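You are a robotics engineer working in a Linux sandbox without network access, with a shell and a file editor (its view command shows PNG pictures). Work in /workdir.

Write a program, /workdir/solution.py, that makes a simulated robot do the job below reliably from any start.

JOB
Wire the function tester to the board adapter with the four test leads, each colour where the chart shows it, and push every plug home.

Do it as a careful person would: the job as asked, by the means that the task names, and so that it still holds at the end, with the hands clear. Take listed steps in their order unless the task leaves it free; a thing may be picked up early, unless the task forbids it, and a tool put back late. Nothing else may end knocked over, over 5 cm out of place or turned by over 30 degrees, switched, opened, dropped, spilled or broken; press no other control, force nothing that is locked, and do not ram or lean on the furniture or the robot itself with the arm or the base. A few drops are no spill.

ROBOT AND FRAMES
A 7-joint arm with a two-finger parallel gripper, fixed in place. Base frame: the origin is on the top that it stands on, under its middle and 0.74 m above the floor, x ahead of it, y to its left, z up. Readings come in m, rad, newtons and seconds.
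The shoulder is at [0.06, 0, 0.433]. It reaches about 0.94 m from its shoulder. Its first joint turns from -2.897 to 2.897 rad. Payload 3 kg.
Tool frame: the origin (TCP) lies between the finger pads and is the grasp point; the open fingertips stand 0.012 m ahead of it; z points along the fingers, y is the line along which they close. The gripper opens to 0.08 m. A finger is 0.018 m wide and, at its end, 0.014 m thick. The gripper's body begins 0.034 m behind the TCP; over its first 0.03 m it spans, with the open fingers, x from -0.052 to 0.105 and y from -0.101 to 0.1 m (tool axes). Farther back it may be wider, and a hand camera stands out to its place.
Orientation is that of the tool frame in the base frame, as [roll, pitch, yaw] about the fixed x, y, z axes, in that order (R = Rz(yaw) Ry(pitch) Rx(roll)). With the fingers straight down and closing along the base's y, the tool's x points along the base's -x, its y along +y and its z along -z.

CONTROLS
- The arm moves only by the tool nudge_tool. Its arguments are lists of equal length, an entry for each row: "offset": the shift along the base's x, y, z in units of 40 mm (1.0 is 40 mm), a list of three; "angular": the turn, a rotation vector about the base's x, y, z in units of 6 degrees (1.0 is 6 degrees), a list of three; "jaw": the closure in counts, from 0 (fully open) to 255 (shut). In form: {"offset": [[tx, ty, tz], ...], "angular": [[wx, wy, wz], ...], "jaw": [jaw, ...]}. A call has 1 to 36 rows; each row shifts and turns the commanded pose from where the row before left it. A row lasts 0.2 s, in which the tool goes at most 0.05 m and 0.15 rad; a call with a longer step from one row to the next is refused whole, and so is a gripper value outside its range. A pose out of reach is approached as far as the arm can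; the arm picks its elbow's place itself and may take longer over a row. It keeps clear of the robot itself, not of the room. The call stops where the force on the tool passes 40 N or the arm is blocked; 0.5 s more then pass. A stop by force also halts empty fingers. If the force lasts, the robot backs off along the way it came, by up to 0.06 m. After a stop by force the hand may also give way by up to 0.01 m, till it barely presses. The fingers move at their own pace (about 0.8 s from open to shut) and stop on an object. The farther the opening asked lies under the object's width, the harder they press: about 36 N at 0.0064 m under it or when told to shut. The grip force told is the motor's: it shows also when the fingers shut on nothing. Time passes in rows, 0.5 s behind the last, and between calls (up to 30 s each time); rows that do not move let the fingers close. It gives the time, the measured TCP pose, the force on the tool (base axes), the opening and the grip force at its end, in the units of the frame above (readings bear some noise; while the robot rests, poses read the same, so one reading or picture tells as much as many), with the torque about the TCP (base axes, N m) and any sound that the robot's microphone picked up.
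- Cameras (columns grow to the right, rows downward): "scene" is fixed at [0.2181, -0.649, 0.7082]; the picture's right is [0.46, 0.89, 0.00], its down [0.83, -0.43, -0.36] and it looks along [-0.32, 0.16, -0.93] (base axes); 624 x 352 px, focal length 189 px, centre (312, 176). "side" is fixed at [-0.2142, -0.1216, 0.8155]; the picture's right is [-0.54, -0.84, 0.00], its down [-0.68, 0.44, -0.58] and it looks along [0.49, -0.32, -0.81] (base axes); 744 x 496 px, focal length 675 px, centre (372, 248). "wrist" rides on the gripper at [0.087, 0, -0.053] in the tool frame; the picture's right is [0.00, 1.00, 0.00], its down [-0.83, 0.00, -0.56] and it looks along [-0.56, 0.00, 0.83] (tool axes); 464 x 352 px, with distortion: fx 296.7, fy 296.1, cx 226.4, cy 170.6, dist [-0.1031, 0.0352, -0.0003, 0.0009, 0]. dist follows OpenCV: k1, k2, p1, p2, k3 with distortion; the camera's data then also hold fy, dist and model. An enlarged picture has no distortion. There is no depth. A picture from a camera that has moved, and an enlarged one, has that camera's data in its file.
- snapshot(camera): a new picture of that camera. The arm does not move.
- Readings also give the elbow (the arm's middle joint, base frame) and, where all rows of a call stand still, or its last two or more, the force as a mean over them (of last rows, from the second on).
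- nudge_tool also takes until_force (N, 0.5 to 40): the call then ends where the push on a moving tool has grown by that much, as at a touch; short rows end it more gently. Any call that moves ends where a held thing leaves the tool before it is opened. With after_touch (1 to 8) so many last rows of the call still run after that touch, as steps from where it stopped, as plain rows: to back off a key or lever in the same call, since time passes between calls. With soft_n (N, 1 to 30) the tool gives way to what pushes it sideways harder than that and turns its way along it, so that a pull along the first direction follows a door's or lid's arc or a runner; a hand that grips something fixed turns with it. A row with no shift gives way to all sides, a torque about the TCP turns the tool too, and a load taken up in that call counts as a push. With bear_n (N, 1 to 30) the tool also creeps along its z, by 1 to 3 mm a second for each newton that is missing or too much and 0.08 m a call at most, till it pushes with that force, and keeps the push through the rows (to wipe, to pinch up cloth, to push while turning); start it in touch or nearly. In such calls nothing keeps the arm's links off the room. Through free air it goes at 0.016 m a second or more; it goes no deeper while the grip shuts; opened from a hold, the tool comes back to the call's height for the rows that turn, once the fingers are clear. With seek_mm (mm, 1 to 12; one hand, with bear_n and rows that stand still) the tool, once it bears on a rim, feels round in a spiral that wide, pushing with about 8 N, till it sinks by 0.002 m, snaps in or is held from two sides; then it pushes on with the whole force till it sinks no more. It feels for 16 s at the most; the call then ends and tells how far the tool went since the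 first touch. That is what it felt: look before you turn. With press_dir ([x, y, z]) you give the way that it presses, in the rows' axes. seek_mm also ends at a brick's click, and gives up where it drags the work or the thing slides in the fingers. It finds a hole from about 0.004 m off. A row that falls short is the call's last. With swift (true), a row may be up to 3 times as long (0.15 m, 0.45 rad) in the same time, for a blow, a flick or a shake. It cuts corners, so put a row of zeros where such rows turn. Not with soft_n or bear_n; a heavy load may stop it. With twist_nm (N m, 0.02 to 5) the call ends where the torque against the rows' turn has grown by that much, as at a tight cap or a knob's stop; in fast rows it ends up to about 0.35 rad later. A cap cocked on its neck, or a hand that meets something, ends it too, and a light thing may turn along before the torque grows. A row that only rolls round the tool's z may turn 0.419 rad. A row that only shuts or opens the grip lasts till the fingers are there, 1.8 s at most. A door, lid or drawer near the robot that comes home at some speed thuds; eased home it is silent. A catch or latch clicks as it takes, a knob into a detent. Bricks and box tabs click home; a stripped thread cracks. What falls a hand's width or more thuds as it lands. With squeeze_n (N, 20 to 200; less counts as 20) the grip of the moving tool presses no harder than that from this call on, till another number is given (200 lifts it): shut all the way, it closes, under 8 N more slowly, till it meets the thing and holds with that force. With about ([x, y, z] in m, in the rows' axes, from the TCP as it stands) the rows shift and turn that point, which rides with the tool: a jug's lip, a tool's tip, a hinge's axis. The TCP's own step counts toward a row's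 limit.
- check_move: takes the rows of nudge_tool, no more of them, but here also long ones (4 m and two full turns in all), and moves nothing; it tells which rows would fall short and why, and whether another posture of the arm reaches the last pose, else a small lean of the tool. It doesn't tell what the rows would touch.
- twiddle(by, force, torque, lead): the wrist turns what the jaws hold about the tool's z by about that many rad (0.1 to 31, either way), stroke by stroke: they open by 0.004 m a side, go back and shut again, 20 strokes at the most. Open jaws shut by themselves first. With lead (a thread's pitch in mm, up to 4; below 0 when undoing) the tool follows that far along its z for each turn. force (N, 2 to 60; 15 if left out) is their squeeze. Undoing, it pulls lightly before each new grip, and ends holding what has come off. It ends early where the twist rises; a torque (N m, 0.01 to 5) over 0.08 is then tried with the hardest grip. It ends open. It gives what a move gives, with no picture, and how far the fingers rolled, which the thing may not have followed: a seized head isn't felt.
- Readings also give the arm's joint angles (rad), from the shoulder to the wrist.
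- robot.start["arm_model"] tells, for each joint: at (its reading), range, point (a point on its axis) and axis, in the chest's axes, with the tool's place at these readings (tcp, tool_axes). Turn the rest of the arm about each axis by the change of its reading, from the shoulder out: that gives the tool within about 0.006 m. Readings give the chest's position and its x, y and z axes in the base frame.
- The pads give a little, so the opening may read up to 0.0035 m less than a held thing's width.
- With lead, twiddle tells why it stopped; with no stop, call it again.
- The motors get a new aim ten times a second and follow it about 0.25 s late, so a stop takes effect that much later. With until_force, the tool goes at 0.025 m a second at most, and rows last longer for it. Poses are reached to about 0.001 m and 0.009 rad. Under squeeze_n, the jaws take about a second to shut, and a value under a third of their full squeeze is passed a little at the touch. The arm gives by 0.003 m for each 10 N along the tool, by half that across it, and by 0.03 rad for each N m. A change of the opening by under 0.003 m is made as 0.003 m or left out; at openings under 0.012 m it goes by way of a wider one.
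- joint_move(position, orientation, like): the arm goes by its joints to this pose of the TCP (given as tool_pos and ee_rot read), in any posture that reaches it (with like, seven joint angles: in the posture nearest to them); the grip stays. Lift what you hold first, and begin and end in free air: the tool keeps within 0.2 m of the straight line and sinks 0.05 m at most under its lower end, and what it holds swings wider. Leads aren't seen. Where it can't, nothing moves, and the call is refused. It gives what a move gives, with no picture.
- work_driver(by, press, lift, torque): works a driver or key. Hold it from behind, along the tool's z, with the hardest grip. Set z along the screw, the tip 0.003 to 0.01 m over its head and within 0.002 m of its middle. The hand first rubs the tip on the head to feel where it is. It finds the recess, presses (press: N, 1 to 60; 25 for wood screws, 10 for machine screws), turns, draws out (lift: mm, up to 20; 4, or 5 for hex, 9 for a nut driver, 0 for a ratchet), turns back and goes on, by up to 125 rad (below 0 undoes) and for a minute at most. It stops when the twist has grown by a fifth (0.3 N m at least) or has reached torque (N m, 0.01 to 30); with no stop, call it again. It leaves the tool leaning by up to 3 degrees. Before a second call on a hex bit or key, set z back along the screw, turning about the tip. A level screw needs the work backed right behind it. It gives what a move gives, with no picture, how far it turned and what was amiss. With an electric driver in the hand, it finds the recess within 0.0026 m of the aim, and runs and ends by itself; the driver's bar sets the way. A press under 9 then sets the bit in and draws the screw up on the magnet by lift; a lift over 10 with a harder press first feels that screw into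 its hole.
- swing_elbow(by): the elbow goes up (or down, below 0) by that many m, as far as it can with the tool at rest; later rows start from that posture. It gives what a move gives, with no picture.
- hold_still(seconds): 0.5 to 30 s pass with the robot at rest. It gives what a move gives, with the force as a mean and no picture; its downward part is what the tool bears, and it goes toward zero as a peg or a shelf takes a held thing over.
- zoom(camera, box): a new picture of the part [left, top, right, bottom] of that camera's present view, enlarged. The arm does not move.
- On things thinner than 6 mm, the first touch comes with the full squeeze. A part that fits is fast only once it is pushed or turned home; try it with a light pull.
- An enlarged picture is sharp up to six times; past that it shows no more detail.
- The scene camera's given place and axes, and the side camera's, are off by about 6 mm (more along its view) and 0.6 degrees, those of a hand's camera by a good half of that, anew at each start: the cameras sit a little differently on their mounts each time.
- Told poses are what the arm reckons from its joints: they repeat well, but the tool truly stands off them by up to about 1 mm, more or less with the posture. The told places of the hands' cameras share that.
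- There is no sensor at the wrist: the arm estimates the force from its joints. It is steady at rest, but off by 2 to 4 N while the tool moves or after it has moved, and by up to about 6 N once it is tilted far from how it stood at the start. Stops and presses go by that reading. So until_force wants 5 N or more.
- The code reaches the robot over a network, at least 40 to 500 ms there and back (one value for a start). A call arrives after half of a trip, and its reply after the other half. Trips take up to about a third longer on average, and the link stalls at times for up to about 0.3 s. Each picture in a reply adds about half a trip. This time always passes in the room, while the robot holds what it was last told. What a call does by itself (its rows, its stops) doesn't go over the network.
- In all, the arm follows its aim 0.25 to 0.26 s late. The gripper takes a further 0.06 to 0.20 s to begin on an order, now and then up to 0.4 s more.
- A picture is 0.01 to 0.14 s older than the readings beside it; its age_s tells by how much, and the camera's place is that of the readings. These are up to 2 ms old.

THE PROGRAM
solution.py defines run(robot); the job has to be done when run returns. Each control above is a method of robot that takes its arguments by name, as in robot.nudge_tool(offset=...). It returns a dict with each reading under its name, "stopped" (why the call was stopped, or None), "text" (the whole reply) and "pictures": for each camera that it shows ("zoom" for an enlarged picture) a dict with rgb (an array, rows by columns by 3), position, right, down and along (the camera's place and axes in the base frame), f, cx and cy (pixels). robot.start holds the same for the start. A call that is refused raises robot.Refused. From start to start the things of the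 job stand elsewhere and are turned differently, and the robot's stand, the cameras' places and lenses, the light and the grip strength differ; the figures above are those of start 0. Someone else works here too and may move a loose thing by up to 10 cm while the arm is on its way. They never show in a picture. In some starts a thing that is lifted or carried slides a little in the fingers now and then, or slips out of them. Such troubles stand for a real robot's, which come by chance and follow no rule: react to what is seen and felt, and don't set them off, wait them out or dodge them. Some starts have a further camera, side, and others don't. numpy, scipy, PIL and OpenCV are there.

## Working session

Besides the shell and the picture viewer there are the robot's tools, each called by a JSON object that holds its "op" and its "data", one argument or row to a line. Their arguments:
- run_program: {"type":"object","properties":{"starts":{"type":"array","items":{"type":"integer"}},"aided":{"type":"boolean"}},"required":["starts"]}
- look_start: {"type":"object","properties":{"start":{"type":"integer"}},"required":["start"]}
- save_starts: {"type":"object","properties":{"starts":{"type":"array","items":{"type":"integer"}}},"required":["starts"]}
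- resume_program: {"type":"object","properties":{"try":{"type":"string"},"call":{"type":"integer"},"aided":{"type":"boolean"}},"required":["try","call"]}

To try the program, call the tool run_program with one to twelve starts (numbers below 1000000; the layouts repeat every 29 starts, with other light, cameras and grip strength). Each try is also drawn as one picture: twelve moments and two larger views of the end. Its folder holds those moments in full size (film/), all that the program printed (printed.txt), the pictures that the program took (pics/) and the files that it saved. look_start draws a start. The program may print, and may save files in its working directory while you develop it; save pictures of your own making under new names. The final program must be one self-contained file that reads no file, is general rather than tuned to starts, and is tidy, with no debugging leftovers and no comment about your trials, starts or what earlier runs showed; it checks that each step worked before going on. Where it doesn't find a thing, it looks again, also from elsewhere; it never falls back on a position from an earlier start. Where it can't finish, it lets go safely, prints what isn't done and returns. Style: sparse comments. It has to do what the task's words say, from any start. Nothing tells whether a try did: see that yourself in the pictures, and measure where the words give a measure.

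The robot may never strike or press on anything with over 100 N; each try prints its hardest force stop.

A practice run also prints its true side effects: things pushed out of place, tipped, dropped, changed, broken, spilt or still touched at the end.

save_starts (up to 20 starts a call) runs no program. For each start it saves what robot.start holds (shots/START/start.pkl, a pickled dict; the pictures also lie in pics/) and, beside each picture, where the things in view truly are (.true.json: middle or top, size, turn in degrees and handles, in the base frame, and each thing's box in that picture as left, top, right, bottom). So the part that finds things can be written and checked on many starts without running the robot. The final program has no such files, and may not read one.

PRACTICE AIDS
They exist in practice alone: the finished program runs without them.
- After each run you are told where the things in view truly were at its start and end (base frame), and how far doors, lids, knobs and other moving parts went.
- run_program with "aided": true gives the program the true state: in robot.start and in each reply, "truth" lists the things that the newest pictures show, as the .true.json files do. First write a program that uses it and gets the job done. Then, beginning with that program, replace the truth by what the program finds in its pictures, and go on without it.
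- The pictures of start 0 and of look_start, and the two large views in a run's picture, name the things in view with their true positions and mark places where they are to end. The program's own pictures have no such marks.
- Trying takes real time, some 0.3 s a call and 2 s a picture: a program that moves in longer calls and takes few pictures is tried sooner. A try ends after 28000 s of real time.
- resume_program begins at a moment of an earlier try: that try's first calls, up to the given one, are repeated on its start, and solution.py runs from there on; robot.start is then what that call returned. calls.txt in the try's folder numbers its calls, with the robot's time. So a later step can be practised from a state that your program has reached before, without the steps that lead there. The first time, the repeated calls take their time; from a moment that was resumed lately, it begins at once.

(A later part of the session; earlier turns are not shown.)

```bash
cd /workdir && ls dev && wc -l dev/p*.py solution.py && cat dev/build.sh && cat dev/p1_base.py dev/p2_arm.py
```

```text
build.sh
clean.py
dbg.py
e1.py
e2.py
e3.py
ed.py
exp_head.py
frames.py
kin.py
lay.py
maps.py
off.py
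p1_base.py
p2_arm.py
p3_view.py
p4_leads.py
p5_job.py
p6_wire.py
pcb.py
show1.py
sock.py
t1.py
t2.py
t3.py
t4.py
tr.sh
u.py
   111 dev/p1_base.py
   204 dev/p2_arm.py
   125 dev/p3_view.py
   184 dev/p4_leads.py
   135 dev/p5_job.py
   407 dev/p6_wire.py
    22 dev/pcb.py
  1250 solution.py
  2438 total
cd /workdir/dev
cat p1_base.py p2_arm.py p3_view.py p4_leads.py p5_job.py p6_wire.py > clean.py
if [ "$1" = clean ]; then cp clean.py ../solution.py; else cat clean.py dbg.py > ../solution.py; fi
python -c "import ast;ast.parse(open('/workdir/solution.py').read())"
"""Wires the function tester to the board adapter with four test leads, as the chart shows."""
import re
from collections import namedtuple
from itertools import product

import cv2
import numpy as np
from scipy.ndimage import distance_transform_edt, map_coordinates
from scipy.optimize import least_squares, minimize
from scipy.spatial.transform import Rotation

UP = np.array([0.0, 0.0, 1.0])
COLOURS = ("red", "yellow", "blue", "black")
SOCKET_NAMES = ("24V", "0V", "PE", "SIG", "MES", "A", "B", "C", "D", "E")

# Sizes of the things, in m. A plug's frame has its origin at the pin's tip and x along the pin.
SOCKET_PITCH, SOCKET_HEIGHT, BOX_SPACING = 0.04, 0.036, 0.27
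PIN, BODY_MIDDLE, BODY_END, BOOT_END, PLUG_HALF = 0.014, 0.031, 0.048, 0.059, 0.0065
LEAD_LENGTH, BENCH_DEPTH = 0.48, 0.35

Pose = namedtuple("Pose", "p R")
Block = namedtuple("Block", "centre half axes radius", defaults=(np.eye(3), 0.0))


class GiveUp(Exception):
    pass


class Setback(Exception):
    """A step did not work; the bench is looked at anew."""


def unit(v):
    return v / np.linalg.norm(v, axis=-1, keepdims=True)


def flat(v):
    return unit(v * [1, 1, 0])


def turn(axis, angle):
    return Rotation.from_rotvec(np.multiply.outer(angle, axis)).as_matrix()


def bearing(angle):
    return np.stack([np.cos(angle), np.sin(angle), np.zeros_like(angle)], -1)


def angle_of(v):
    return np.arctan2(v[..., 1], v[..., 0])


def wrap(angle):
    return (angle + np.pi) % (2 * np.pi) - np.pi


def level(heading):
    return np.stack(np.broadcast_arrays(heading, np.cross(UP, heading), UP), -1)


def hand_axes(heading, tilt):
    """Fingers down and tilted towards the heading, with the camera trailing."""
    return level(heading) @ turn([0, 1, 0], np.pi - tilt)


def shifted(pose, by):
    return Pose(pose.p + by, pose.R)


def seen_from(frame, pose):
    return Pose((pose.p - frame.p) @ frame.R, frame.R.T @ pose.R)


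def carried_by(frame, pose):
    return Pose(frame.p + frame.R @ pose.p, frame.R @ pose.R)


def tool_for(plug, held):
    """The tool's pose that puts a plug, which lies so in the tool frame, at the given pose."""
    R = plug.R @ held.R.T
    return Pose(plug.p - R @ held.p, R)


def distance_to(block, points):
    d = np.abs((points - block.centre) @ block.axes) - block.half
    return np.linalg.norm(np.maximum(d, 0), axis=-1) + np.minimum(d.max(-1), 0) - block.radius


def corners(block):
    signs = np.array(list(product((-1, 1), repeat=3)))
    return block.centre + (signs * np.add(block.half, block.radius)) @ block.axes.T


def plug_block(plug):
    return Block(plug.p - 0.036 * plug.R[:, 0], (0.023, PLUG_HALF, PLUG_HALF), plug.R)


def finger_room(pose, gap, blocks):
    parts = np.array([(side * (gap / 2 + y), z, r) for side in (-1, 1)
                      for y, z, r in ((0.007, 0.004, 0.009), (0.008, -0.008, 0.01), (0.013, -0.021, 0.011))])
    centres = pose.p[..., None, :] + parts[:, :2] @ np.swapaxes(pose.R, -1, -2)[..., 1:, :]
    gaps = [distance_to(block, centres) - parts[:, 2] for block in blocks]
    return np.min(gaps, (0, -1)) if gaps else np.inf


def finger_blocks(pose, gap):
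    parts = ((0.007, 0.002, (0.009, 0.007, 0.010)), (0.016, -0.021, (0.011, 0.010, 0.013)))
    return [Block(pose.p + pose.R @ [0, side * (gap / 2 + y), z], half, pose.R)
            for side in (-1, 1) for y, z, half in parts]


# ---------------------------------------------------------------- arm

STAND = [
    Block((-0.025, 0.035, 0.085), (0.175, 0.165, 0.015)),
    Block((0.015, 0.0, 0.135), (0.085, 0.06, 0.01), radius=0.035),
    Block((0.06, 0.0, 0.25), (0.0, 0.0, 0.2), radius=0.068),
    Block((0.0, 0.0, 0.0), (0.02, 0.02, 0.0), radius=0.085),
]

# Spheres (x, y, z, radius) that fill the hand, in the tool frame.
HAND = np.array(
    [(side * x, y * span, z, r) for side in (-1, 1) for y in np.linspace(-1, 1, 9)
     for x, span, z, r in ((0.010, 0.091, -0.044, 0.010), (0.015, 0.086, -0.088, 0.016))]
    + [(-0.045, y, z, 0.009) for y in (-0.01, 0.01) for z in (-0.051, -0.072)]
    + [(x, -0.065, -0.125, 0.023) for x in (-0.018, 0.018)]
    + [(0.093, 0, -0.063, 0.02), (0.055, 0, -0.082, 0.01), (0, 0.08, -0.112, 0.022),
       (0, 0, -0.14, 0.048), (0, 0, -0.2, 0.052), (0, 0, -0.25, 0.05)])


class Arm:
    """Kinematics, clearance and motion."""

    def __init__(self, robot):
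        self.robot = robot
        model, chest = robot.start["arm_model"], np.array(robot.start["chest position"])
        self.zero = np.array(model["at"])
        self.low, self.high = np.array(model["range"]).T
        self.pivots, self.axes = np.array(model["point"]) + chest, unit(np.array(model["axis"]))
        self.tool = Pose(np.array(model["tcp"]) + chest,
                         Rotation.from_matrix(np.array(model["tool_axes"]).T).as_matrix())
        self.rng = np.random.default_rng(0)
        self.obstacles = list(STAND)
        self.jaw, self.heard = 0, set()
        self.note(robot.start)

    def note(self, reply, aim=None):
        self.reply = reply
        self.pose = Pose(np.array(reply["tool_pos"]), Rotation.from_euler("xyz", reply["ee_rot"]).as_matrix())
        self.q, self.gap = np.array(reply["joint angles"]), reply["finger_gap"]
        self.heard.update(re.findall("snap|pop", "".join(re.findall("heard:.*", reply.get("text", "")))))
        kept = aim is not None and not reply["stopped"] and self.near(aim, 0.025, 0.1)
        self.aim = aim if kept else self.pose
        return kept and self.near(aim, 0.004, 0.03)

    def near(self, pose, metres, radians):
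        return (np.linalg.norm(pose.p - self.pose.p) < metres
                and Rotation.from_matrix(pose.R @ self.pose.R.T).magnitude() < radians)

    def forward(self, q):
        q = np.atleast_2d(q) - self.zero
        R, t, pivots, axes = np.tile(np.eye(3), (len(q), 1, 1)), np.zeros((len(q), 3)), [], []
        for pivot, axis, angle in zip(self.pivots, self.axes, q.T):
            pivots.append(R @ pivot + t)
            axes.append(R @ axis)
            R = R @ turn(axis, angle)
            t = pivots[-1] - R @ pivot
        return Pose(R @ self.tool.p + t, R @ self.tool.R), np.stack(pivots, 1), np.stack(axes, 1)

    def inverse(self, pose, seeds):
        q, solved = np.atleast_2d(seeds), [np.empty((0, 7))]
        for _ in range(30):
            tool, pivots, axes = self.forward(q)
            twist = Rotation.from_matrix(pose.R @ tool.R.transpose(0, 2, 1)).as_rotvec()
            error = np.c_[pose.p - tool.p, 0.3 * twist]
            J = np.concatenate([np.cross(axes, tool.p[:, None] - pivots), 0.3 * axes], 2)
            step = (J @ np.linalg.solve(J.transpose(0, 2, 1) @ J + 1e-4 * np.eye(6), error[..., None]))[..., 0]
            done = np.abs(error).max(1) < 2e-4
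            solved.append(q[done])
            q = np.clip(q + step / np.maximum(1, 2 * np.abs(step).max(1, keepdims=True)), self.low, self.high)[~done]
            if not len(q):
                break
        return np.concatenate(solved)

    def room_for(self, centres, radii, extra=()):
        gaps = [centres[..., 2]] + [distance_to(block, centres) for block in (*self.obstacles, *extra)]
        return (np.min(gaps, 0) - radii).min(-1)

    def hand_room(self, pose, extra=()):
        centres = pose.p[..., None, :] + HAND[:, :3] @ np.swapaxes(pose.R, -1, -2)
        return self.room_for(centres, HAND[:, 3], extra)

    def link_room(self, pivots, axes):
        elbow, wrist, forearm = pivots[:, 3], pivots[:, 4], axes[:, 4]
        centres = np.stack([wrist + d * axes[:, 5] for d in (-0.05, 0.05)]
                           + [wrist - d * forearm for d in (0.1, 0.2, 0.3)]
                           + [elbow + d * axes[:, 3] for d in (-0.05, 0.05)], 1)
        shoulder = np.stack([pivots[:, 1] + d * axes[:, 1] for d in (-0.06, 0.06)], 1)
        to_shoulder = np.linalg.norm(centres[:, :, None] - shoulder[:, None], axis=-1).min((1, 2)) - 0.125
        return np.minimum(self.room_for(centres, 0.062), to_shoulder)

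    def postures(self, pose, seeds):
        """Clear postures that reach the pose, and how awkward each is."""
        seeds = seeds[self.rng.integers(len(seeds), size=120)] + self.rng.normal(0, 0.3, (120, 7))
        q = self.inverse(pose, np.r_[self.q[None], seeds, self.rng.uniform(self.low, self.high, (80, 7))])
        if not len(q):
            return q, np.empty(0)
        _, pivots, axes = self.forward(q)
        room, slack = self.link_room(pivots, axes), np.minimum(q - self.low, self.high - q).min(1)
        cost = (np.maximum(0, 1 - room / 0.05) ** 2 * 2 + np.maximum(0, 1 - slack / 0.4) ** 2 * 2
                + 4 * (pivots[:, 3, 2].max() - pivots[:, 3, 2]) + 0.4 * np.maximum(0, np.abs(q[:, 4]) - 1.3) ** 2
                + 0.3 * np.maximum(0, np.abs(q[:, 2]) - 1.0) ** 2)
        usable = (room > 0.005) & (slack > 0.05)
        return q[usable], cost[usable]

    def route(self, poses, holding=False):
        """The easiest unbroken chain of postures through the poses, and its cost."""
        last, total, layers = self.q[None], np.zeros(1), []
        for pose in poses:
            q, cost = self.postures(pose, last)
            if not len(q):
                return None, np.inf
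            step = np.linalg.norm(q[:, None] - last, axis=2)
            edges = total + (np.where(step < 1.3, step ** 2, np.inf) if layers or holding else 0.15 * step)
            keep = np.isfinite(edges.min(1))
            if not keep.any():
                return None, np.inf
            layers.append((q[keep], edges.argmin(1)[keep]))
            last, total = q[keep], (edges.min(1) + cost)[keep]
        chain, index = [], total.argmin()
        for q, previous in layers[::-1]:
            chain.insert(0, q[index])
            index = previous[index]
        return chain, total.min()

    def clear_between(self, a, b, stray=0.15):
        steps = np.linspace(0, 1, 8 + int(10 * np.abs(b - a).max()))[:, None]
        tool, pivots, axes = self.forward(a + steps * (b - a))
        tips = self.room_for(tool.p[:, None] + tool.R[:, :, 1][:, None] * [[-0.5], [0.5]] * self.gap, 0.025)
        for room, wanted in ((self.hand_room(tool), 0.025), (self.link_room(pivots, axes), 0.025), (tips, 0.04)):
            if room.min() < min(wanted, room[0], room[-1]) - 0.004:
                return False
        line = tool.p[0] + steps * (tool.p[-1] - tool.p[0])
        return np.linalg.norm(tool.p - line, axis=1).max() < stray

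    def to_posture(self, q):
        tool = self.forward(q)[0]
        pose = Pose(tool.p[0], tool.R[0])
        try:
            reply = self.robot.joint_move(position=pose.p.tolist(), like=q.tolist(),
                                          orientation=Rotation.from_matrix(pose.R).as_euler("xyz").tolist())
        except self.robot.Refused:
            return False
        return self.note(reply, pose)

    def raised(self, q, by):
        tool = self.forward(q)[0]
        outwards = flat(tool.p[0] - self.pivots[0])
        return list(self.inverse(Pose(tool.p[0] + by * (UP + 0.4 * outwards), tool.R[0]), q))

    def reach(self, goal):
        """Takes the empty hand to a posture, by a higher way where the direct one is not clear or refused."""
        for attempt in range(3):
            ways = [[]]
            for by in (0.06, 0.13, 0.22):
                first, second = self.raised(self.q, by), self.raised(goal, by)
                ways += [second, first, first + second]
                if first and second:
                    ways += [first + [via] + second for via in self.raised((first[0] + second[0]) / 2, by)]
            chains = ([self.q, *way, goal] for way in ways)
            chain = next((c for c in chains if all(map(self.clear_between, c, c[1:]))), None)
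            if chain is None:
                return False
            steps = [a + t * (b - a) for a, b in zip(chain, chain[1:]) for t in np.linspace(0, 1, 2 + 2 * attempt)[1:]]
            if all(self.to_posture(q) for q in steps):
                return True
        return False

    def travel(self, options):
        """Goes to the first of these poses that is easily reached, else to the least awkward."""
        awkward = []
        for pose in options:
            if self.hand_room(pose) < 0.015:
                continue
            chain, cost = self.route([pose])
            if cost < 1.5 and self.reach(chain[0]):
                return True
            if chain:
                awkward.append((cost, chain[0]))
        return any(self.reach(q) for _, q in sorted(awkward, key=lambda item: item[0])[:4])

    def rows(self, pose, step):
        shift, twist = pose.p - self.aim.p, Rotation.from_matrix(pose.R @ self.aim.R.T).as_rotvec()
        count = int(np.clip(np.ceil(max(np.linalg.norm(shift) / step, np.linalg.norm(twist) / 0.08)), 1, 36))
        return dict(offset=[(shift / count / 0.04).tolist()] * count, jaw=[self.jaw] * count,
                    angular=[(twist / count / np.radians(6)).tolist()] * count)

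    def can_slide(self, pose):
        return "fall short" not in self.robot.check_move(**self.rows(pose, 0.02))["text"]

    def slide(self, pose, step=0.015, **guards):
        """A straight move of the tool."""
        return self.note(self.robot.nudge_tool(**self.rows(pose, step), **guards), pose)

    def set_gap(self, gap):
        self.jaw = int(round(255 * (1 - gap / 0.08)))
        self.note(self.robot.nudge_tool(offset=[[0, 0, 0]], angular=[[0, 0, 0]], jaw=[self.jaw]), self.aim)

    def feel(self, **manner):
        self.note(self.robot.nudge_tool(offset=[[0, 0, 0]] * 5, angular=[[0, 0, 0]] * 5, jaw=[self.jaw] * 5, **manner))

    def settle(self):
        self.note(self.robot.hold_still(seconds=0.5), self.aim)
```

```bash
cd /workdir && cat dev/p5_job.py dev/p6_wire.py
```

```text
# ---------------------------------------------------------------- the job

# A plug is gripped this far behind its tip, with the hand tilted and the TCP at one of two heights.
GRIP_AT, GRIP_TILT, LOW_GRIP, HIGH_GRIP = 0.037, 0.3, 0.0163, 0.0187
GRIP_ZONE = patch(range(-44, -22, 2), (-2, 2))
FOOTPRINT = patch(range(-46, -21, 2), (*range(-30, -11, 2), *range(12, 31, 2)))
CABLE_FOOTPRINT = patch(range(-13, 14, 2), range(-26, 27, 2))

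Grasp = namedtuple("Grasp", "cost plug skew held")


def nominal_grip(height):
    R = turn([0, 1, 0], np.pi - GRIP_TILT).T
    return Pose(R @ [GRIP_AT, 0, PLUG_HALF - height], R)


def swivelled(plug, angle):
    R = turn(UP, angle) @ plug.R
    return Pose(plug.p + GRIP_AT * (R[..., 0] - plug.R[..., 0]), R)


def taking(pick):
    """Above the plug, on it, backwards out from under whatever lies across the pin, and up."""
    back = -0.03 * flat(pick.R[:, 2])
    return [shifted(pick, by) for by in (0.075 * UP, 0, back + 0.012 * UP, back + 0.065 * UP)]


class Job:
    def __init__(self, robot):
        self.robot, self.arm = robot, Arm(robot)
        self.wrist = robot.start["pictures"]["wrist"]
        view, tool = View(self.wrist), self.arm.pose
        self.mount = Pose((view.eye - tool.p) @ tool.R, tool.R.T @ view.axes)
        self.fix = np.zeros(6)
        self.wiring, self.open, self.unchecked = {}, set(), set()
        self.failed, self.holding, self.drawn = [], None, []

    def picture(self, target, half_width):
        """An enlarged hand-camera picture of the space round a point."""
        self.arm.settle()
        tool = self.arm.pose
        local = ((target - tool.p) @ tool.R - self.mount.p) @ self.mount.R
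        size = np.array(self.wrist["rgb"].shape[1::-1])
        half = size / 2 * min(1, half_width * self.wrist["f"] / local[2] / (size[0] / 2))
        middle = np.clip([self.wrist["cx"], self.wrist["cy"]] + self.wrist["f"] * local[:2] / local[2],
                         half, size - half)
        box = np.round(np.r_[middle - half, middle + half]).astype(int).tolist()
        return View(self.robot.zoom(camera="wrist", box=box)["pictures"]["zoom"], self.fix)

    def viewpoint(self, target, distance, heading, slant, lean=0.0):
        """The tool's pose that shows the target above the fingers, seen aslant from behind the heading."""
        axes = turn(heading, lean) @ hand_axes(heading, slant - 0.46)
        sight = turn(heading, lean) @ (np.sin(slant) * heading - np.cos(slant) * UP)
        return Pose(target - distance * sight - axes @ self.mount.p, axes)

    def look(self, target, distance, heading, slant, half_width, swings=(0, 0.5, -0.5)):
        away = np.sign(np.cross(heading, UP) @ (target - self.arm.pivots[0]))
        options = [self.viewpoint(target, distance, turn(UP, swing) @ heading, slant + more, away * lean)
                   for lean, more in ((0, 0), (0.2, 0), (0.4, 0.1), (0.6, 0.2)) for swing in swings]
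        return self.picture(target, half_width) if self.arm.travel(options) else None

    def board_sightings(self):
        """Places where the circuit board may be: first from the start's pictures, then looking round."""
        pictures = self.robot.start["pictures"]
        for step in range(7):
            yield from sorted((board for picture in pictures.values() for board in find_boards(View(picture))),
                              key=lambda board: board[0])[:2]
            spot = np.array([*self.arm.pose.p[:2], 0.42])
            self.arm.travel([Pose(spot, hand_axes(bearing(step * np.pi / 3), 0))])
            self.arm.settle()
            pictures = {name: self.robot.snapshot(camera=name)["pictures"][name] for name in pictures}

    def find_boxes(self):
        for _, centre, _ in self.board_sightings():
            heading = flat(centre - self.arm.pose.p)
            view = self.look(centre, 0.45, heading, 0.1, 0.4, swings=(0, 0.8, -0.8, 1.6, -1.6, 2.4, -2.4))
            boards = find_boards(view) if view else []
            if not boards:
                continue
            _, centre, axis = min(boards, key=lambda board: board[0])

            def blueness(along):
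                spots = centre - 0.01 * UP - np.outer(np.linspace(0.18, 0.34, 30), along)
                red, _, blue = np.median(view.warp(view.rgb, spots[None])[0], axis=0)
                return (blue - red) / (blue + red + 20)

            along = max((axis, -axis), key=blueness)
            inward = np.cross(UP, along)
            adapter = centre * [1, 1, 0] - 0.04 * inward + SOCKET_HEIGHT * UP
            if self.measure_sockets([adapter - BOX_SPACING * along, adapter], inward):
                return
            self.arm.obstacles = list(STAND)
        raise GiveUp("the tester and the adapter were not found")

    def place_boxes(self, middles, inward):
        self.inward, self.along = inward, np.cross(inward, UP)
        self.origin = np.mean(middles, axis=0) * [1, 1, 0]
        axes = np.stack([self.along, inward, UP], 1)
        tester, adapter = (middle * [1, 1, 0] for middle in middles)
        self.boxes = [Block(tester + axes @ [0, 0.05, 0.035], (0.113, 0.05, 0.035), axes),
                      Block(adapter + axes @ [0, 0.05, 0.035], (0.108, 0.05, 0.035), axes),
                      Block(adapter + axes @ [0, 0.05, 0.075], (0.063, 0.043, 0.006), axes),
                      Block(adapter + axes @ [0, 0.05, 0.08], (0.08, 0.014, 0.01), axes),
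                      Block(adapter + axes @ [0, 0.065, 0.1], (0.05, 0.02, 0.02), axes)]
        chart = Block(self.origin + axes @ [0, 0.25, 0.1], (0.28, 0.09, 0.16), turn(self.along, -0.33) @ axes)
        walls = [Block(self.origin + axes @ [0, 0.46, 0.5], (1.5, 0.1, 1.0), axes),
                 Block(self.origin + axes @ [0.7, 0, 0.5], (0.1, 1.5, 1.0), axes)]
        self.arm.obstacles = [*STAND, *self.boxes, chart, *walls]

    def measure_sockets(self, middles, inward):
        self.place_boxes(middles, inward)
        sightings = []
        for box in (1, 0):
            seen = 0
            for distance, slant, swing, lean in ((0.3, 0.85, 0, 0), (0.26, 1.15, 0, 0), (0.25, 0.95, 0.5, 0),
                                                 (0.25, 0.95, -0.5, 0), (0.25, 0.9, 0, 0.35), (0.25, 0.9, 0, -0.35),
                                                 (0.33, 1.0, 0.25, 0), (0.33, 1.0, -0.25, 0)):
                pose = self.viewpoint(middles[box], distance, turn(UP, swing) @ inward, slant, lean)
                if seen >= 5 or not self.arm.travel([pose]):
                    continue
                view = self.picture(middles[box], 0.13)
                pixels = find_sockets(view, middles[box], inward, light=box == 0)
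                if pixels is not None:
                    seen += 1
                    sightings.append((view.picture, box, pixels))
                    points = view.onto(pixels, SOCKET_HEIGHT * UP)
                    middles[box], inward = points.mean(0), np.cross(UP, flat(points[-1] - points[0]))
            if seen < 2:
                return False
        rows, self.fix, misfit = adjust(sightings, [[*middle[:2], angle_of(inward), middle[2]] for middle in middles])
        self.sockets = np.concatenate([socket_row(*row) for row in rows])
        self.place_boxes([self.sockets[2], self.sockets[7]], np.cross(UP, flat(self.sockets[9] - self.sockets[0])))
        self.entries = np.repeat(bearing(rows[:, 2]), 5, axis=0)
        return misfit < 0.0008

    def study_chart(self):
        centre = self.origin + 0.216 * self.inward + 0.13 * UP
        for distance, slant, aside in ((0.48, 1.0, 0), (0.55, 0.9, 0), (0.45, 1.1, 0.06), (0.45, 1.1, -0.06)):
            view = self.look(centre - 0.04 * self.inward + aside * self.along, distance, self.inward, slant, 0.3)
            wiring = view and read_chart(view, centre, self.along, turn(self.along, -0.33) @ UP)
            if wiring:
                self.wiring, self.open = wiring, set(wiring)
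                return
        raise GiveUp("the chart could not be read")

    def plug_at(self, socket, depth=PIN, roll=0.0, height=0.0):
        entry = self.entries[socket]
        return Pose(self.sockets[socket] + depth * entry + height * UP, turn(entry, roll) @ level(entry))

    def seated(self):
        return [plug_block(self.plug_at(socket)) for socket in self.wiring if socket not in self.open]

    def open_for(self, colour):
        return sorted(socket for socket in self.open if self.wiring[socket] == colour)

    def away(self, socket):
        return np.sign(self.along @ (self.sockets[socket] - self.arm.pivots[0]))

    def insertion(self, socket, held):
        """The tool's poses above the socket, before it and with the plug home."""
        return [tool_for(self.plug_at(socket, depth, self.rolls[socket], height), held)
                for depth, height in ((-0.015, 0.04), (-0.015, 0), (PIN, 0))]

    def room(self, pose, gap, plugs):
        return np.minimum(self.arm.hand_room(pose, plugs), finger_room(pose, gap, plugs))

    def plan_sockets(self):
        """Near the stand the hand must lean away from it, and then needs some other sockets empty."""
        self.rolls, self.needs_empty, self.show_poses, held = {}, {}, {}, nominal_grip(LOW_GRIP)
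        for socket in self.wiring:
            best = (np.inf, 0)
            for roll in np.arange(0, 0.7, 0.05):
                self.rolls[socket] = self.away(socket) * roll
                poses = self.insertion(socket, held)
                cost = 3 * roll + 300 * max(0, 0.01 - min(self.arm.hand_room(pose) for pose in poses))
                if cost < best[0]:
                    best = min(best, (cost + self.arm.route(poses)[1] / 3, self.rolls[socket]))
            self.rolls[socket] = best[1]
            self.needs_empty[socket] = {
                other for other in self.wiring if other != socket and 0.002 > min(
                    self.room(pose, 0.02, [plug_block(self.plug_at(other))]) for pose in self.insertion(socket, held))}
            for aside in (0, 0.05, 0.1, 0.15):
                spot = self.sockets[socket] - 0.11 * self.inward + self.away(socket) * aside * self.along
                pose = self.show_poses[socket] = Pose(spot + 0.05 * UP, hand_axes(self.inward, -0.2))
                if self.arm.hand_room(pose) > 0.03 and self.arm.route([pose])[1] < 1.5:
                    break

    def survey(self):
        """The bench's map and the loose plugs by colour; looks from more places while some are missing."""
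        bench, screens = Bench(self.origin, self.inward), [*STAND, *self.boxes, *self.seated()]
        side = np.sign(self.along @ (self.arm.pose.p - self.origin) + 1e-9)
        rounds = (((0.29, -0.15), (0, -0.18), (-0.29, -0.15)),
                  ((-0.15, -0.25), (0.15, -0.25), (0.4, -0.24), (0.38, 0), (-0.38, 0), (-0.4, -0.24)))
        self.arm.set_gap(0.08)
        for places in rounds:
            for u, n in places:
                view = self.look(self.origin + side * u * self.along + n * self.inward, 0.43, self.inward, 0, 0.3)
                if view:
                    bench.add(view, [*screens, *finger_blocks(self.arm.pose, self.arm.gap)])
            loose = {colour: bench.plugs(colour, len(self.open_for(colour))) for colour in COLOURS}
            if sum(map(len, loose.values())) == len(self.open):
                break
        return bench, loose

    def crowding(self, bench, plug):
        """For one or many plug poses: 0 where the fingers have room, 1 beside cables, inf where barred."""
        barred = self.room(tool_for(plug, nominal_grip(LOW_GRIP)), 0.028, self.seated()) < 0.003
        barred |= bench.under(bench.thick, plug, FOOTPRINT).max(-1) > 0.6
        return np.where(barred, np.inf, bench.under(bench.anything, plug, FOOTPRINT).max(-1) > 0.55)

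    def plan_grasp(self, bench, colour, plug):
        own, other = (bench.under(layer, plug, GRIP_ZONE) for layer in (bench.layer(colour), bench.others(colour)))
        if ((other > 0.6) | (own < 0.2)).sum() > 2 or self.has_failed(plug.p):
            return None
        crowding = {skew: float(self.crowding(bench, swivelled(plug, skew))) for skew in (0, 0.2, -0.2)}
        for cost, skew in sorted((crowding[skew] + 6 * abs(skew), skew) for skew in crowding):
            held = nominal_grip(HIGH_GRIP if crowding[skew] else LOW_GRIP)
            poses = taking(tool_for(swivelled(plug, skew), held))
            if cost < np.inf and min(map(self.arm.hand_room, poses)) > 0.002 and self.arm.route(poses)[1] < 5:
                return Grasp(cost, plug, skew, held)
        return None

    def has_failed(self, spot):
        return any(np.linalg.norm(spot - other) < 0.012 for other in self.failed)

    def ways(self, first, last):
        """Chains of tool poses from one pose to another, turning either way round."""
        swing = wrap(angle_of(last.R[:, 1]) - angle_of(first.R[:, 1]))
        for angle in (swing, swing - 2 * np.pi * np.sign(swing))[:1 + int(abs(swing) > 1.5)]:
            rest = Rotation.from_matrix((turn(UP, angle) @ first.R).T @ last.R).as_rotvec()
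            count = int(max(np.linalg.norm(last.p - first.p) / 0.08, abs(angle) / 0.4, np.linalg.norm(rest) / 0.25))
            for arch in (0, 0.035, 0.07):
                poses = [Pose(first.p + t * (last.p - first.p) + arch * (t < 1) * UP,
                              turn(UP, t * angle) @ first.R @ Rotation.from_rotvec(t * rest).as_matrix())
                         for t in np.linspace(0, 1, count + 2)[1:]]
                if all(self.arm.hand_room(pose) > 0.012 for pose in poses[:-1]):
                    yield poses
                    break

    def plan_connection(self, colour, plugs, grasps):
        """The socket, grasp and starting posture that least disturb and twist the lead, or None."""
        sockets, options = self.open_for(colour), []
        for grasp, socket in product(grasps, sockets):
            if any(socket in self.needs_empty[other] for other in sockets):
                continue
            here, there = grasp.plug.p, self.sockets[socket]
            cost = np.linalg.norm(there - here)
            for partner, rest in product((p.p for p in plugs if p is not grasp.plug), set(sockets) - {socket}):
                order = np.sign(np.array([here - partner, there - partner, there - self.sockets[rest]]) @ self.along)
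                cost += np.abs(np.diff(order)).sum() / 2 + np.linalg.norm(self.sockets[rest] - partner)
                cost += 5 * max(0, np.linalg.norm(there - partner) - 0.36)
            options.append((cost, socket, grasp))
        for _, socket, grasp in sorted(options, key=lambda option: option[0]):
            poses = taking(tool_for(swivelled(grasp.plug, grasp.skew), grasp.held))
            routes = [self.arm.route(poses + way) for way in self.ways(poses[-1], self.show_poses[socket])]
            chain, _ = min(routes, key=lambda route: route[1], default=(None, 0))
            if chain:
                return socket, grasp, chain[0]
        return None

    def sight_plug(self, colour, guess, spread, half_width):
        view = self.picture(guess.p - BODY_MIDDLE * guess.R[:, 0], half_width)
        return fit_plug(view, colour, guess, spread, finger_blocks(self.arm.pose, self.arm.gap))

    def take(self, colour, grasp, posture):
        arm = self.arm
        self.failed.append(grasp.plug.p)
        arm.set_gap(0.028 + 0.03 * abs(grasp.skew))
        if not arm.reach(posture):
            raise Setback("the plug was not reached")
        plug, match = self.sight_plug(colour, grasp.plug, (0.004, 0.004, 0, 0, 0, 0.1), 0.07)
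        if match < 0.6 or np.linalg.norm(plug.p - grasp.plug.p) > 0.009:
            raise Setback("the plug does not lie where it was seen")
        pick = tool_for(swivelled(plug, grasp.skew), grasp.held)
        self.shut_on_plug(pick)
        self.failed.pop()
        self.holding = pick
        for pose in taking(pick)[2:]:
            self.check_hold(arm.slide(pose, 0.01))

    def shut_on_plug(self, pose):
        arm = self.arm
        if arm.can_slide(pose) and arm.slide(shifted(pose, 0.02 * UP)) and arm.slide(pose, 0.004, until_force=8):
            arm.set_gap(0)
        if not 0.0105 < arm.gap < 0.0138:
            raise Setback("the fingers did not close on the plug alone")

    def check_hold(self, arrived=True):
        if self.arm.gap < 0.009:
            self.holding = None
            raise Setback("the plug slipped out")
        if not arrived:
            raise Setback("the hand was stopped on its way")

    def carry(self, goal, onward=()):
        for _ in range(3):
            routes = [(*self.arm.route([*way, *onward], holding=True), way) for way in self.ways(self.arm.pose, goal)]
            chain, _, way = min(routes, key=lambda route: route[1], default=(None, 0, ()))
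            if chain:
                for q in chain[:len(way)]:
                    self.check_hold(self.arm.to_posture(q))
                return
        raise Setback("no way was found for the plug")

    def in_hand(self, colour, held):
        """How the plug lies between the fingers: as it was taken, unless the picture shows that it has slid."""
        expected = carried_by(self.arm.pose, held)
        plug, match = self.sight_plug(colour, expected, (0.003, 0.001, 0.003, 0, 0.1, 0), 0.04)
        self.check_hold()
        slid = seen_from(expected, plug)
        if match < 0.7 or abs(slid.R[2, 0]) > 0.3 or np.linalg.norm(slid.p) > 0.016:
            raise Setback("the plug has slid too far in the fingers")
        if abs(slid.R[2, 0]) < 0.06 and abs(slid.p[2]) < 0.002 and abs(slid.p[0]) < 0.005:
            return held
        return carried_by(held, Pose(slid.p * [1, 0, 1], slid.R))

    def advance(self, socket, held, depth, step, **guards):
        """Moves along the socket's axis till the pin is that deep; gives the depth that it reached."""
        def depth_at(tool):
            return (carried_by(tool, held).p - self.sockets[socket]) @ self.entries[socket]

        self.arm.slide(shifted(self.arm.aim, self.entries[socket] * (depth - depth_at(self.arm.aim))), step, **guards)
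        self.check_hold()
        return depth_at(self.arm.pose), depth_at

    def enter(self, socket, held):
        """Gets the pin into the socket, feeling for it if the pin meets the rim."""
        arm, before = self.arm, self.insertion(socket, held)[1]
        self.check_hold(arm.can_slide(before) and arm.slide(before, 0.005, until_force=10))
        self.advance(socket, held, -0.005, 0.004, until_force=8)
        start, depth_at = self.advance(socket, held, 0.01, 0.0012, until_force=7)
        if start > 0.0035:
            return
        self.advance(socket, held, start - 0.003, 0.002)
        arm.feel(bear_n=20, seek_mm=5, press_dir=self.entries[socket].tolist())
        self.check_hold()
        if depth_at(arm.pose) < 0.006:
            self.advance(socket, held, -0.015, 0.004)
            raise Setback("the pin did not find the socket")

    def push_home(self, socket, held):
        for force in (23, 32):
            if "snap" not in self.arm.heard:
                pushing = -np.dot(self.arm.reply["wrist_force"], self.entries[socket])
                self.advance(socket, held, PIN + 0.018, 0.001, until_force=float(np.clip(force - pushing, 5, force)))
        if "snap" not in self.arm.heard:
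            self.unchecked.add(socket // 5)

    def connect(self, socket, grasp, posture):
        colour = self.wiring[socket]
        self.take(colour, grasp, posture)
        self.carry(self.show_poses[socket], self.insertion(socket, grasp.held)[:1])
        held = self.in_hand(colour, grasp.held)
        above, *onward = self.insertion(socket, held)
        if min(self.room(pose, 0.013, self.seated()) for pose in onward) < -0.002:
            raise Setback("the hand has no room at the socket")
        self.carry(above, onward)
        self.arm.heard.discard("snap")
        self.enter(socket, held)
        self.holding = None
        self.open.remove(socket)
        self.push_home(socket, held)

    def press_again(self, socket, depth):
        arm, held = self.arm, nominal_grip(LOW_GRIP)
        pose = tool_for(self.plug_at(socket, depth, self.rolls[socket]), held)
        others = [plug_block(self.plug_at(other)) for other in self.wiring if other not in self.open | {socket}]
        chain, _ = arm.route([shifted(pose, 0.06 * UP), pose, self.insertion(socket, held)[2]])
        arm.set_gap(0.022)
        if self.room(pose, 0.022, others) < -0.002 or not chain or not arm.reach(chain[0]):
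            raise Setback("the plug was not reached")
        self.shut_on_plug(pose)
        arm.heard.discard("snap")
        self.push_home(socket, held)

    def review(self, box):
        """Looks at a box's plugs from above; finds those that have come out and presses one that is not home."""
        self.arm.set_gap(0.08)
        view = self.look(self.sockets[5 * box + 2] - 0.035 * self.inward, 0.25, self.inward, 0.1, 0.12)
        if not view:
            raise Setback("the plugs could not be looked at")
        screens = [*STAND[:2], *self.boxes, *finger_blocks(self.arm.pose, self.arm.gap)]
        for socket in sorted(set(self.wiring) - self.open):
            if socket // 5 == box:
                guess = self.plug_at(socket, PIN - 0.002, self.rolls[socket])
                plug, match = fit_plug(view, self.wiring[socket], guess, (0.003, 0.001, 0, 0, 0, 0), screens, self.seated())
                depth = (plug.p - self.sockets[socket]) @ self.entries[socket]
                self.note_review(socket, depth, match)
                if match < 0.6 or depth < 0.001:
                    self.open.add(socket)
                elif depth < PIN - 0.0022:
                    return self.press_again(socket, depth)
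        self.unchecked.discard(box)

    def note_review(self, socket, depth, match):
        pass

    def let_go(self):
        """Lays a plug that is still held back where it lay, opens the hand a little and draws it back."""
        arm = self.arm
        if self.holding is not None:
            above, pick = taking(self.holding)[:2]
            try:
                arm.slide(shifted(arm.pose, UP * max(0, 0.08 - arm.pose.p[2])))
                self.carry(above)
            except Setback:
                pass
            if self.holding is not None:
                arm.slide(shifted(arm.pose, UP * (pick.p[2] + 0.002 - arm.pose.p[2])), 0.005, until_force=8)
            self.holding = None
        if not arm.near(arm.aim, 0.002, 1):
            arm.slide(arm.pose, 0.004)
        if arm.gap < 0.018:
            arm.set_gap(0.02)
        if arm.pose.p[2] < 0.09:
            arm.slide(shifted(arm.pose, -arm.pose.R[:, 2] * min(0.075, 0.11 - arm.pose.p[2])))

    def drags(self, bench, colour, plug):
        """Ways to draw a plug by its cable to a place where it can be taken: (cost, grip pose, shift)."""
        cable, own, others = bench.cable(colour, plug), bench.layer(colour), bench.others(colour)
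        shifts = np.concatenate([reach * bearing(np.arange(16) * np.pi / 8) for reach in (0.05, 0.09, 0.14, 0.2)])
        anchors = [self.plug_at(socket, PIN - BOOT_END).p for socket, its in self.wiring.items()
                   if its == colour and socket not in self.open]
        to_edge = np.inf if anchors else max(0, BENCH_DEPTH + ((cable - self.origin) @ self.inward).min())
        for i in range(3, min(len(cable) - 1, 32), 2):
            run = flat(cable[i - 1] - cable[i + 1])
            spot, beside = Pose(cable[i], level(run)), np.abs(CABLE_FOOTPRINT[:, 1]) > 0.0075
            if (bench.under(others, spot, CABLE_FOOTPRINT).max() > 0.5 or bench.at(own, cable[i - 1:i + 2]).min() < 0.3
                    or bench.under(own, spot, CABLE_FOOTPRINT[beside]).max() > 0.5):
                continue
            plugs = trailed(np.r_[cable[i::-1], [plug.p - BODY_MIDDLE * plug.R[:, 0]]], shifts)
            picks, ends = tool_for(plugs, nominal_grip(LOW_GRIP)), cable[i] + shifts
            cost = (self.crowding(bench, plugs) + 3 * np.linalg.norm(shifts, axis=1) + 0.03 * i
                    + 2 * (bench.under(others, plugs, BODY).max(-1) > 0.5) + 0.5 * (1 - plugs.R[..., 0] @ self.inward)
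                    + 40 * np.maximum(0, 0.03 - self.arm.hand_room(picks))
                    + 25 * np.maximum(0, 0.3 - np.linalg.norm((picks.p - self.arm.pivots[0])[:, :2], axis=1))
                    + 15 * np.maximum(0, -shifts @ self.inward - to_edge))
            allowed = (unit(shifts) @ run < 0.3) & (np.linalg.norm(plugs.p - plug.p, axis=1) > 0.03) & (cost < 8)
            for points in (ends, plugs.p):
                allowed &= (points - self.origin) @ self.inward > 0.03 - BENCH_DEPTH
                allowed &= np.abs((points - self.origin) @ self.along) < 0.42
            for anchor in anchors:
                slack = max(LEAD_LENGTH - 0.01 * i - 0.04, np.linalg.norm(cable[i] - anchor))
                allowed &= np.linalg.norm(ends - anchor, axis=1) < slack
            for swing in (0, 0.5, -0.5, np.pi, np.pi + 0.5, np.pi - 0.5):
                grip = Pose(cable[i] * [1, 1, 0] + 0.013 * UP, hand_axes(turn(UP, swing) @ run, 0))
                rooms = [self.room(shifted(grip, t * shifts), 0.024, self.seated()) for t in (0, 0.33, 0.67, 1)]
                for k in np.flatnonzero(allowed & (np.min(rooms, 0) > 0.003) & (not self.has_failed(grip.p))):
                    yield cost[k] + 0.6 * abs(np.sin(swing)), grip, shifts[k]

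    def plan_drag(self, bench, colour, plugs):
        options = [option for plug in plugs for option in self.drags(bench, colour, plug)]
        unreachable = []
        for _, grip, shift in sorted(options, key=lambda option: option[0]):
            if sum(grip is other for other in unreachable) < 2 and len(unreachable) < 80:
                chain, cost = self.arm.route([shifted(grip, by) for by in (0.08 * UP, 0, shift / 2, shift)])
                if cost < 4:
                    return grip, shift, chain[0]
                unreachable.append(grip)
        return None

    def drag(self, grip, shift, posture):
        arm = self.arm
        self.failed.append(grip.p)
        arm.set_gap(0.024)
        if not (arm.reach(posture) and arm.can_slide(grip) and arm.slide(shifted(grip, 0.012 * UP))):
            raise Setback("the cable was not reached")
        arm.slide(shifted(grip, -0.006 * UP), 0.0015, until_force=6)
        if arm.pose.p[2] < grip.p[2] + 0.0015:
            arm.slide(shifted(arm.pose, 0.0007 * UP))
            arm.set_gap(0)
        if not 0.0008 < arm.gap < 0.0048:
            raise Setback("the cable was not caught")
        arm.slide(shifted(grip, 0.008 * UP))
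        goal = shifted(grip, shift + 0.008 * UP)
        if not (arm.can_slide(goal) and arm.slide(goal, 0.005, until_force=7)):
            raise Setback("the cable was not drawn all the way")

    def laid_cable(self, colour):
        """Roughly where a lead will lie when both its plugs are in."""
        a, b = (self.plug_at(socket, PIN - BOOT_END).p for socket, its in self.wiring.items() if its == colour)
        t = np.linspace(0, 1, 40)[:, None]
        sag = 0.39 * np.sqrt(max(0, LEAD_LENGTH ** 2 - (b - a) @ (b - a)))
        return (a + t * (b - a) - 4 * sag * t * (1 - t) * self.inward) * [1, 1, 0]

    def turn_of(self, bench, loose, colour):
        """Low for the lead to go on with: one that is begun, lies on top and will not cover other plugs."""
        sockets, rest = self.open_for(colour), [other for other in loose if other != colour and loose[other]]
        blocking = any(self.needs_empty[other].intersection(sockets) for other in self.open.difference(sockets))
        cables = [bench.cable(colour, plug) for plug in loose[colour]]
        points = np.concatenate([np.linspace(cable[:-1], cable[1:], 10).reshape(-1, 3) for cable in cables])
        hidden = bench.at(bench.layer(colour), points) < 0.3
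        above = sum((hidden & (bench.at(bench.layer(other), points) > 0.7)).sum() > 1 for other in rest)
        covered = sum(distance_to(plug_block(plug), self.laid_cable(colour)).min() < 0.025
                      for other in rest for plug in loose[other])
        return 100 * blocking + 20 * len(sockets) + 2 * above + covered

    def step(self):
        bench, loose = self.survey()
        grasps = {colour: [self.plan_grasp(bench, colour, plug) for plug in loose[colour]] for colour in COLOURS}
        turns = {colour: self.turn_of(bench, loose, colour) + 1.5 * grasps[colour].count(None)
                 for colour in COLOURS if loose[colour]}
        for colour in sorted(turns, key=turns.get):
            stuck = [plug for plug, grasp in zip(loose[colour], grasps[colour]) if grasp is None]
            connection = self.plan_connection(colour, loose[colour], list(filter(None, grasps[colour])))
            if not connection or stuck and self.drawn.count(colour) < 3:
                drag = self.plan_drag(bench, colour, stuck or loose[colour])
                if drag:
                    self.drawn.append(colour)
                    return self.drag(*drag)
            if connection:
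                return self.connect(*connection)
        raise Setback("no plug can be taken or drawn free")

    def wire(self):
        self.find_boxes()
        self.study_chart()
        self.plan_sockets()
        for _ in range(30):
            try:
                if self.unchecked:
                    self.review(min(self.unchecked))
                elif self.open:
                    self.step()
                    if not self.open:
                        self.unchecked = {0, 1}
                else:
                    return
            except Setback as setback:
                print(f"Trying again: {setback}.")
            self.let_go()
            if "pop" in self.arm.heard:
                self.arm.heard.remove("pop")
                self.unchecked = {0, 1}


def run(robot):
    job = Job(robot)
    try:
        job.wire()
    except GiveUp as reason:
        print(f"Not done: {reason}.")
```

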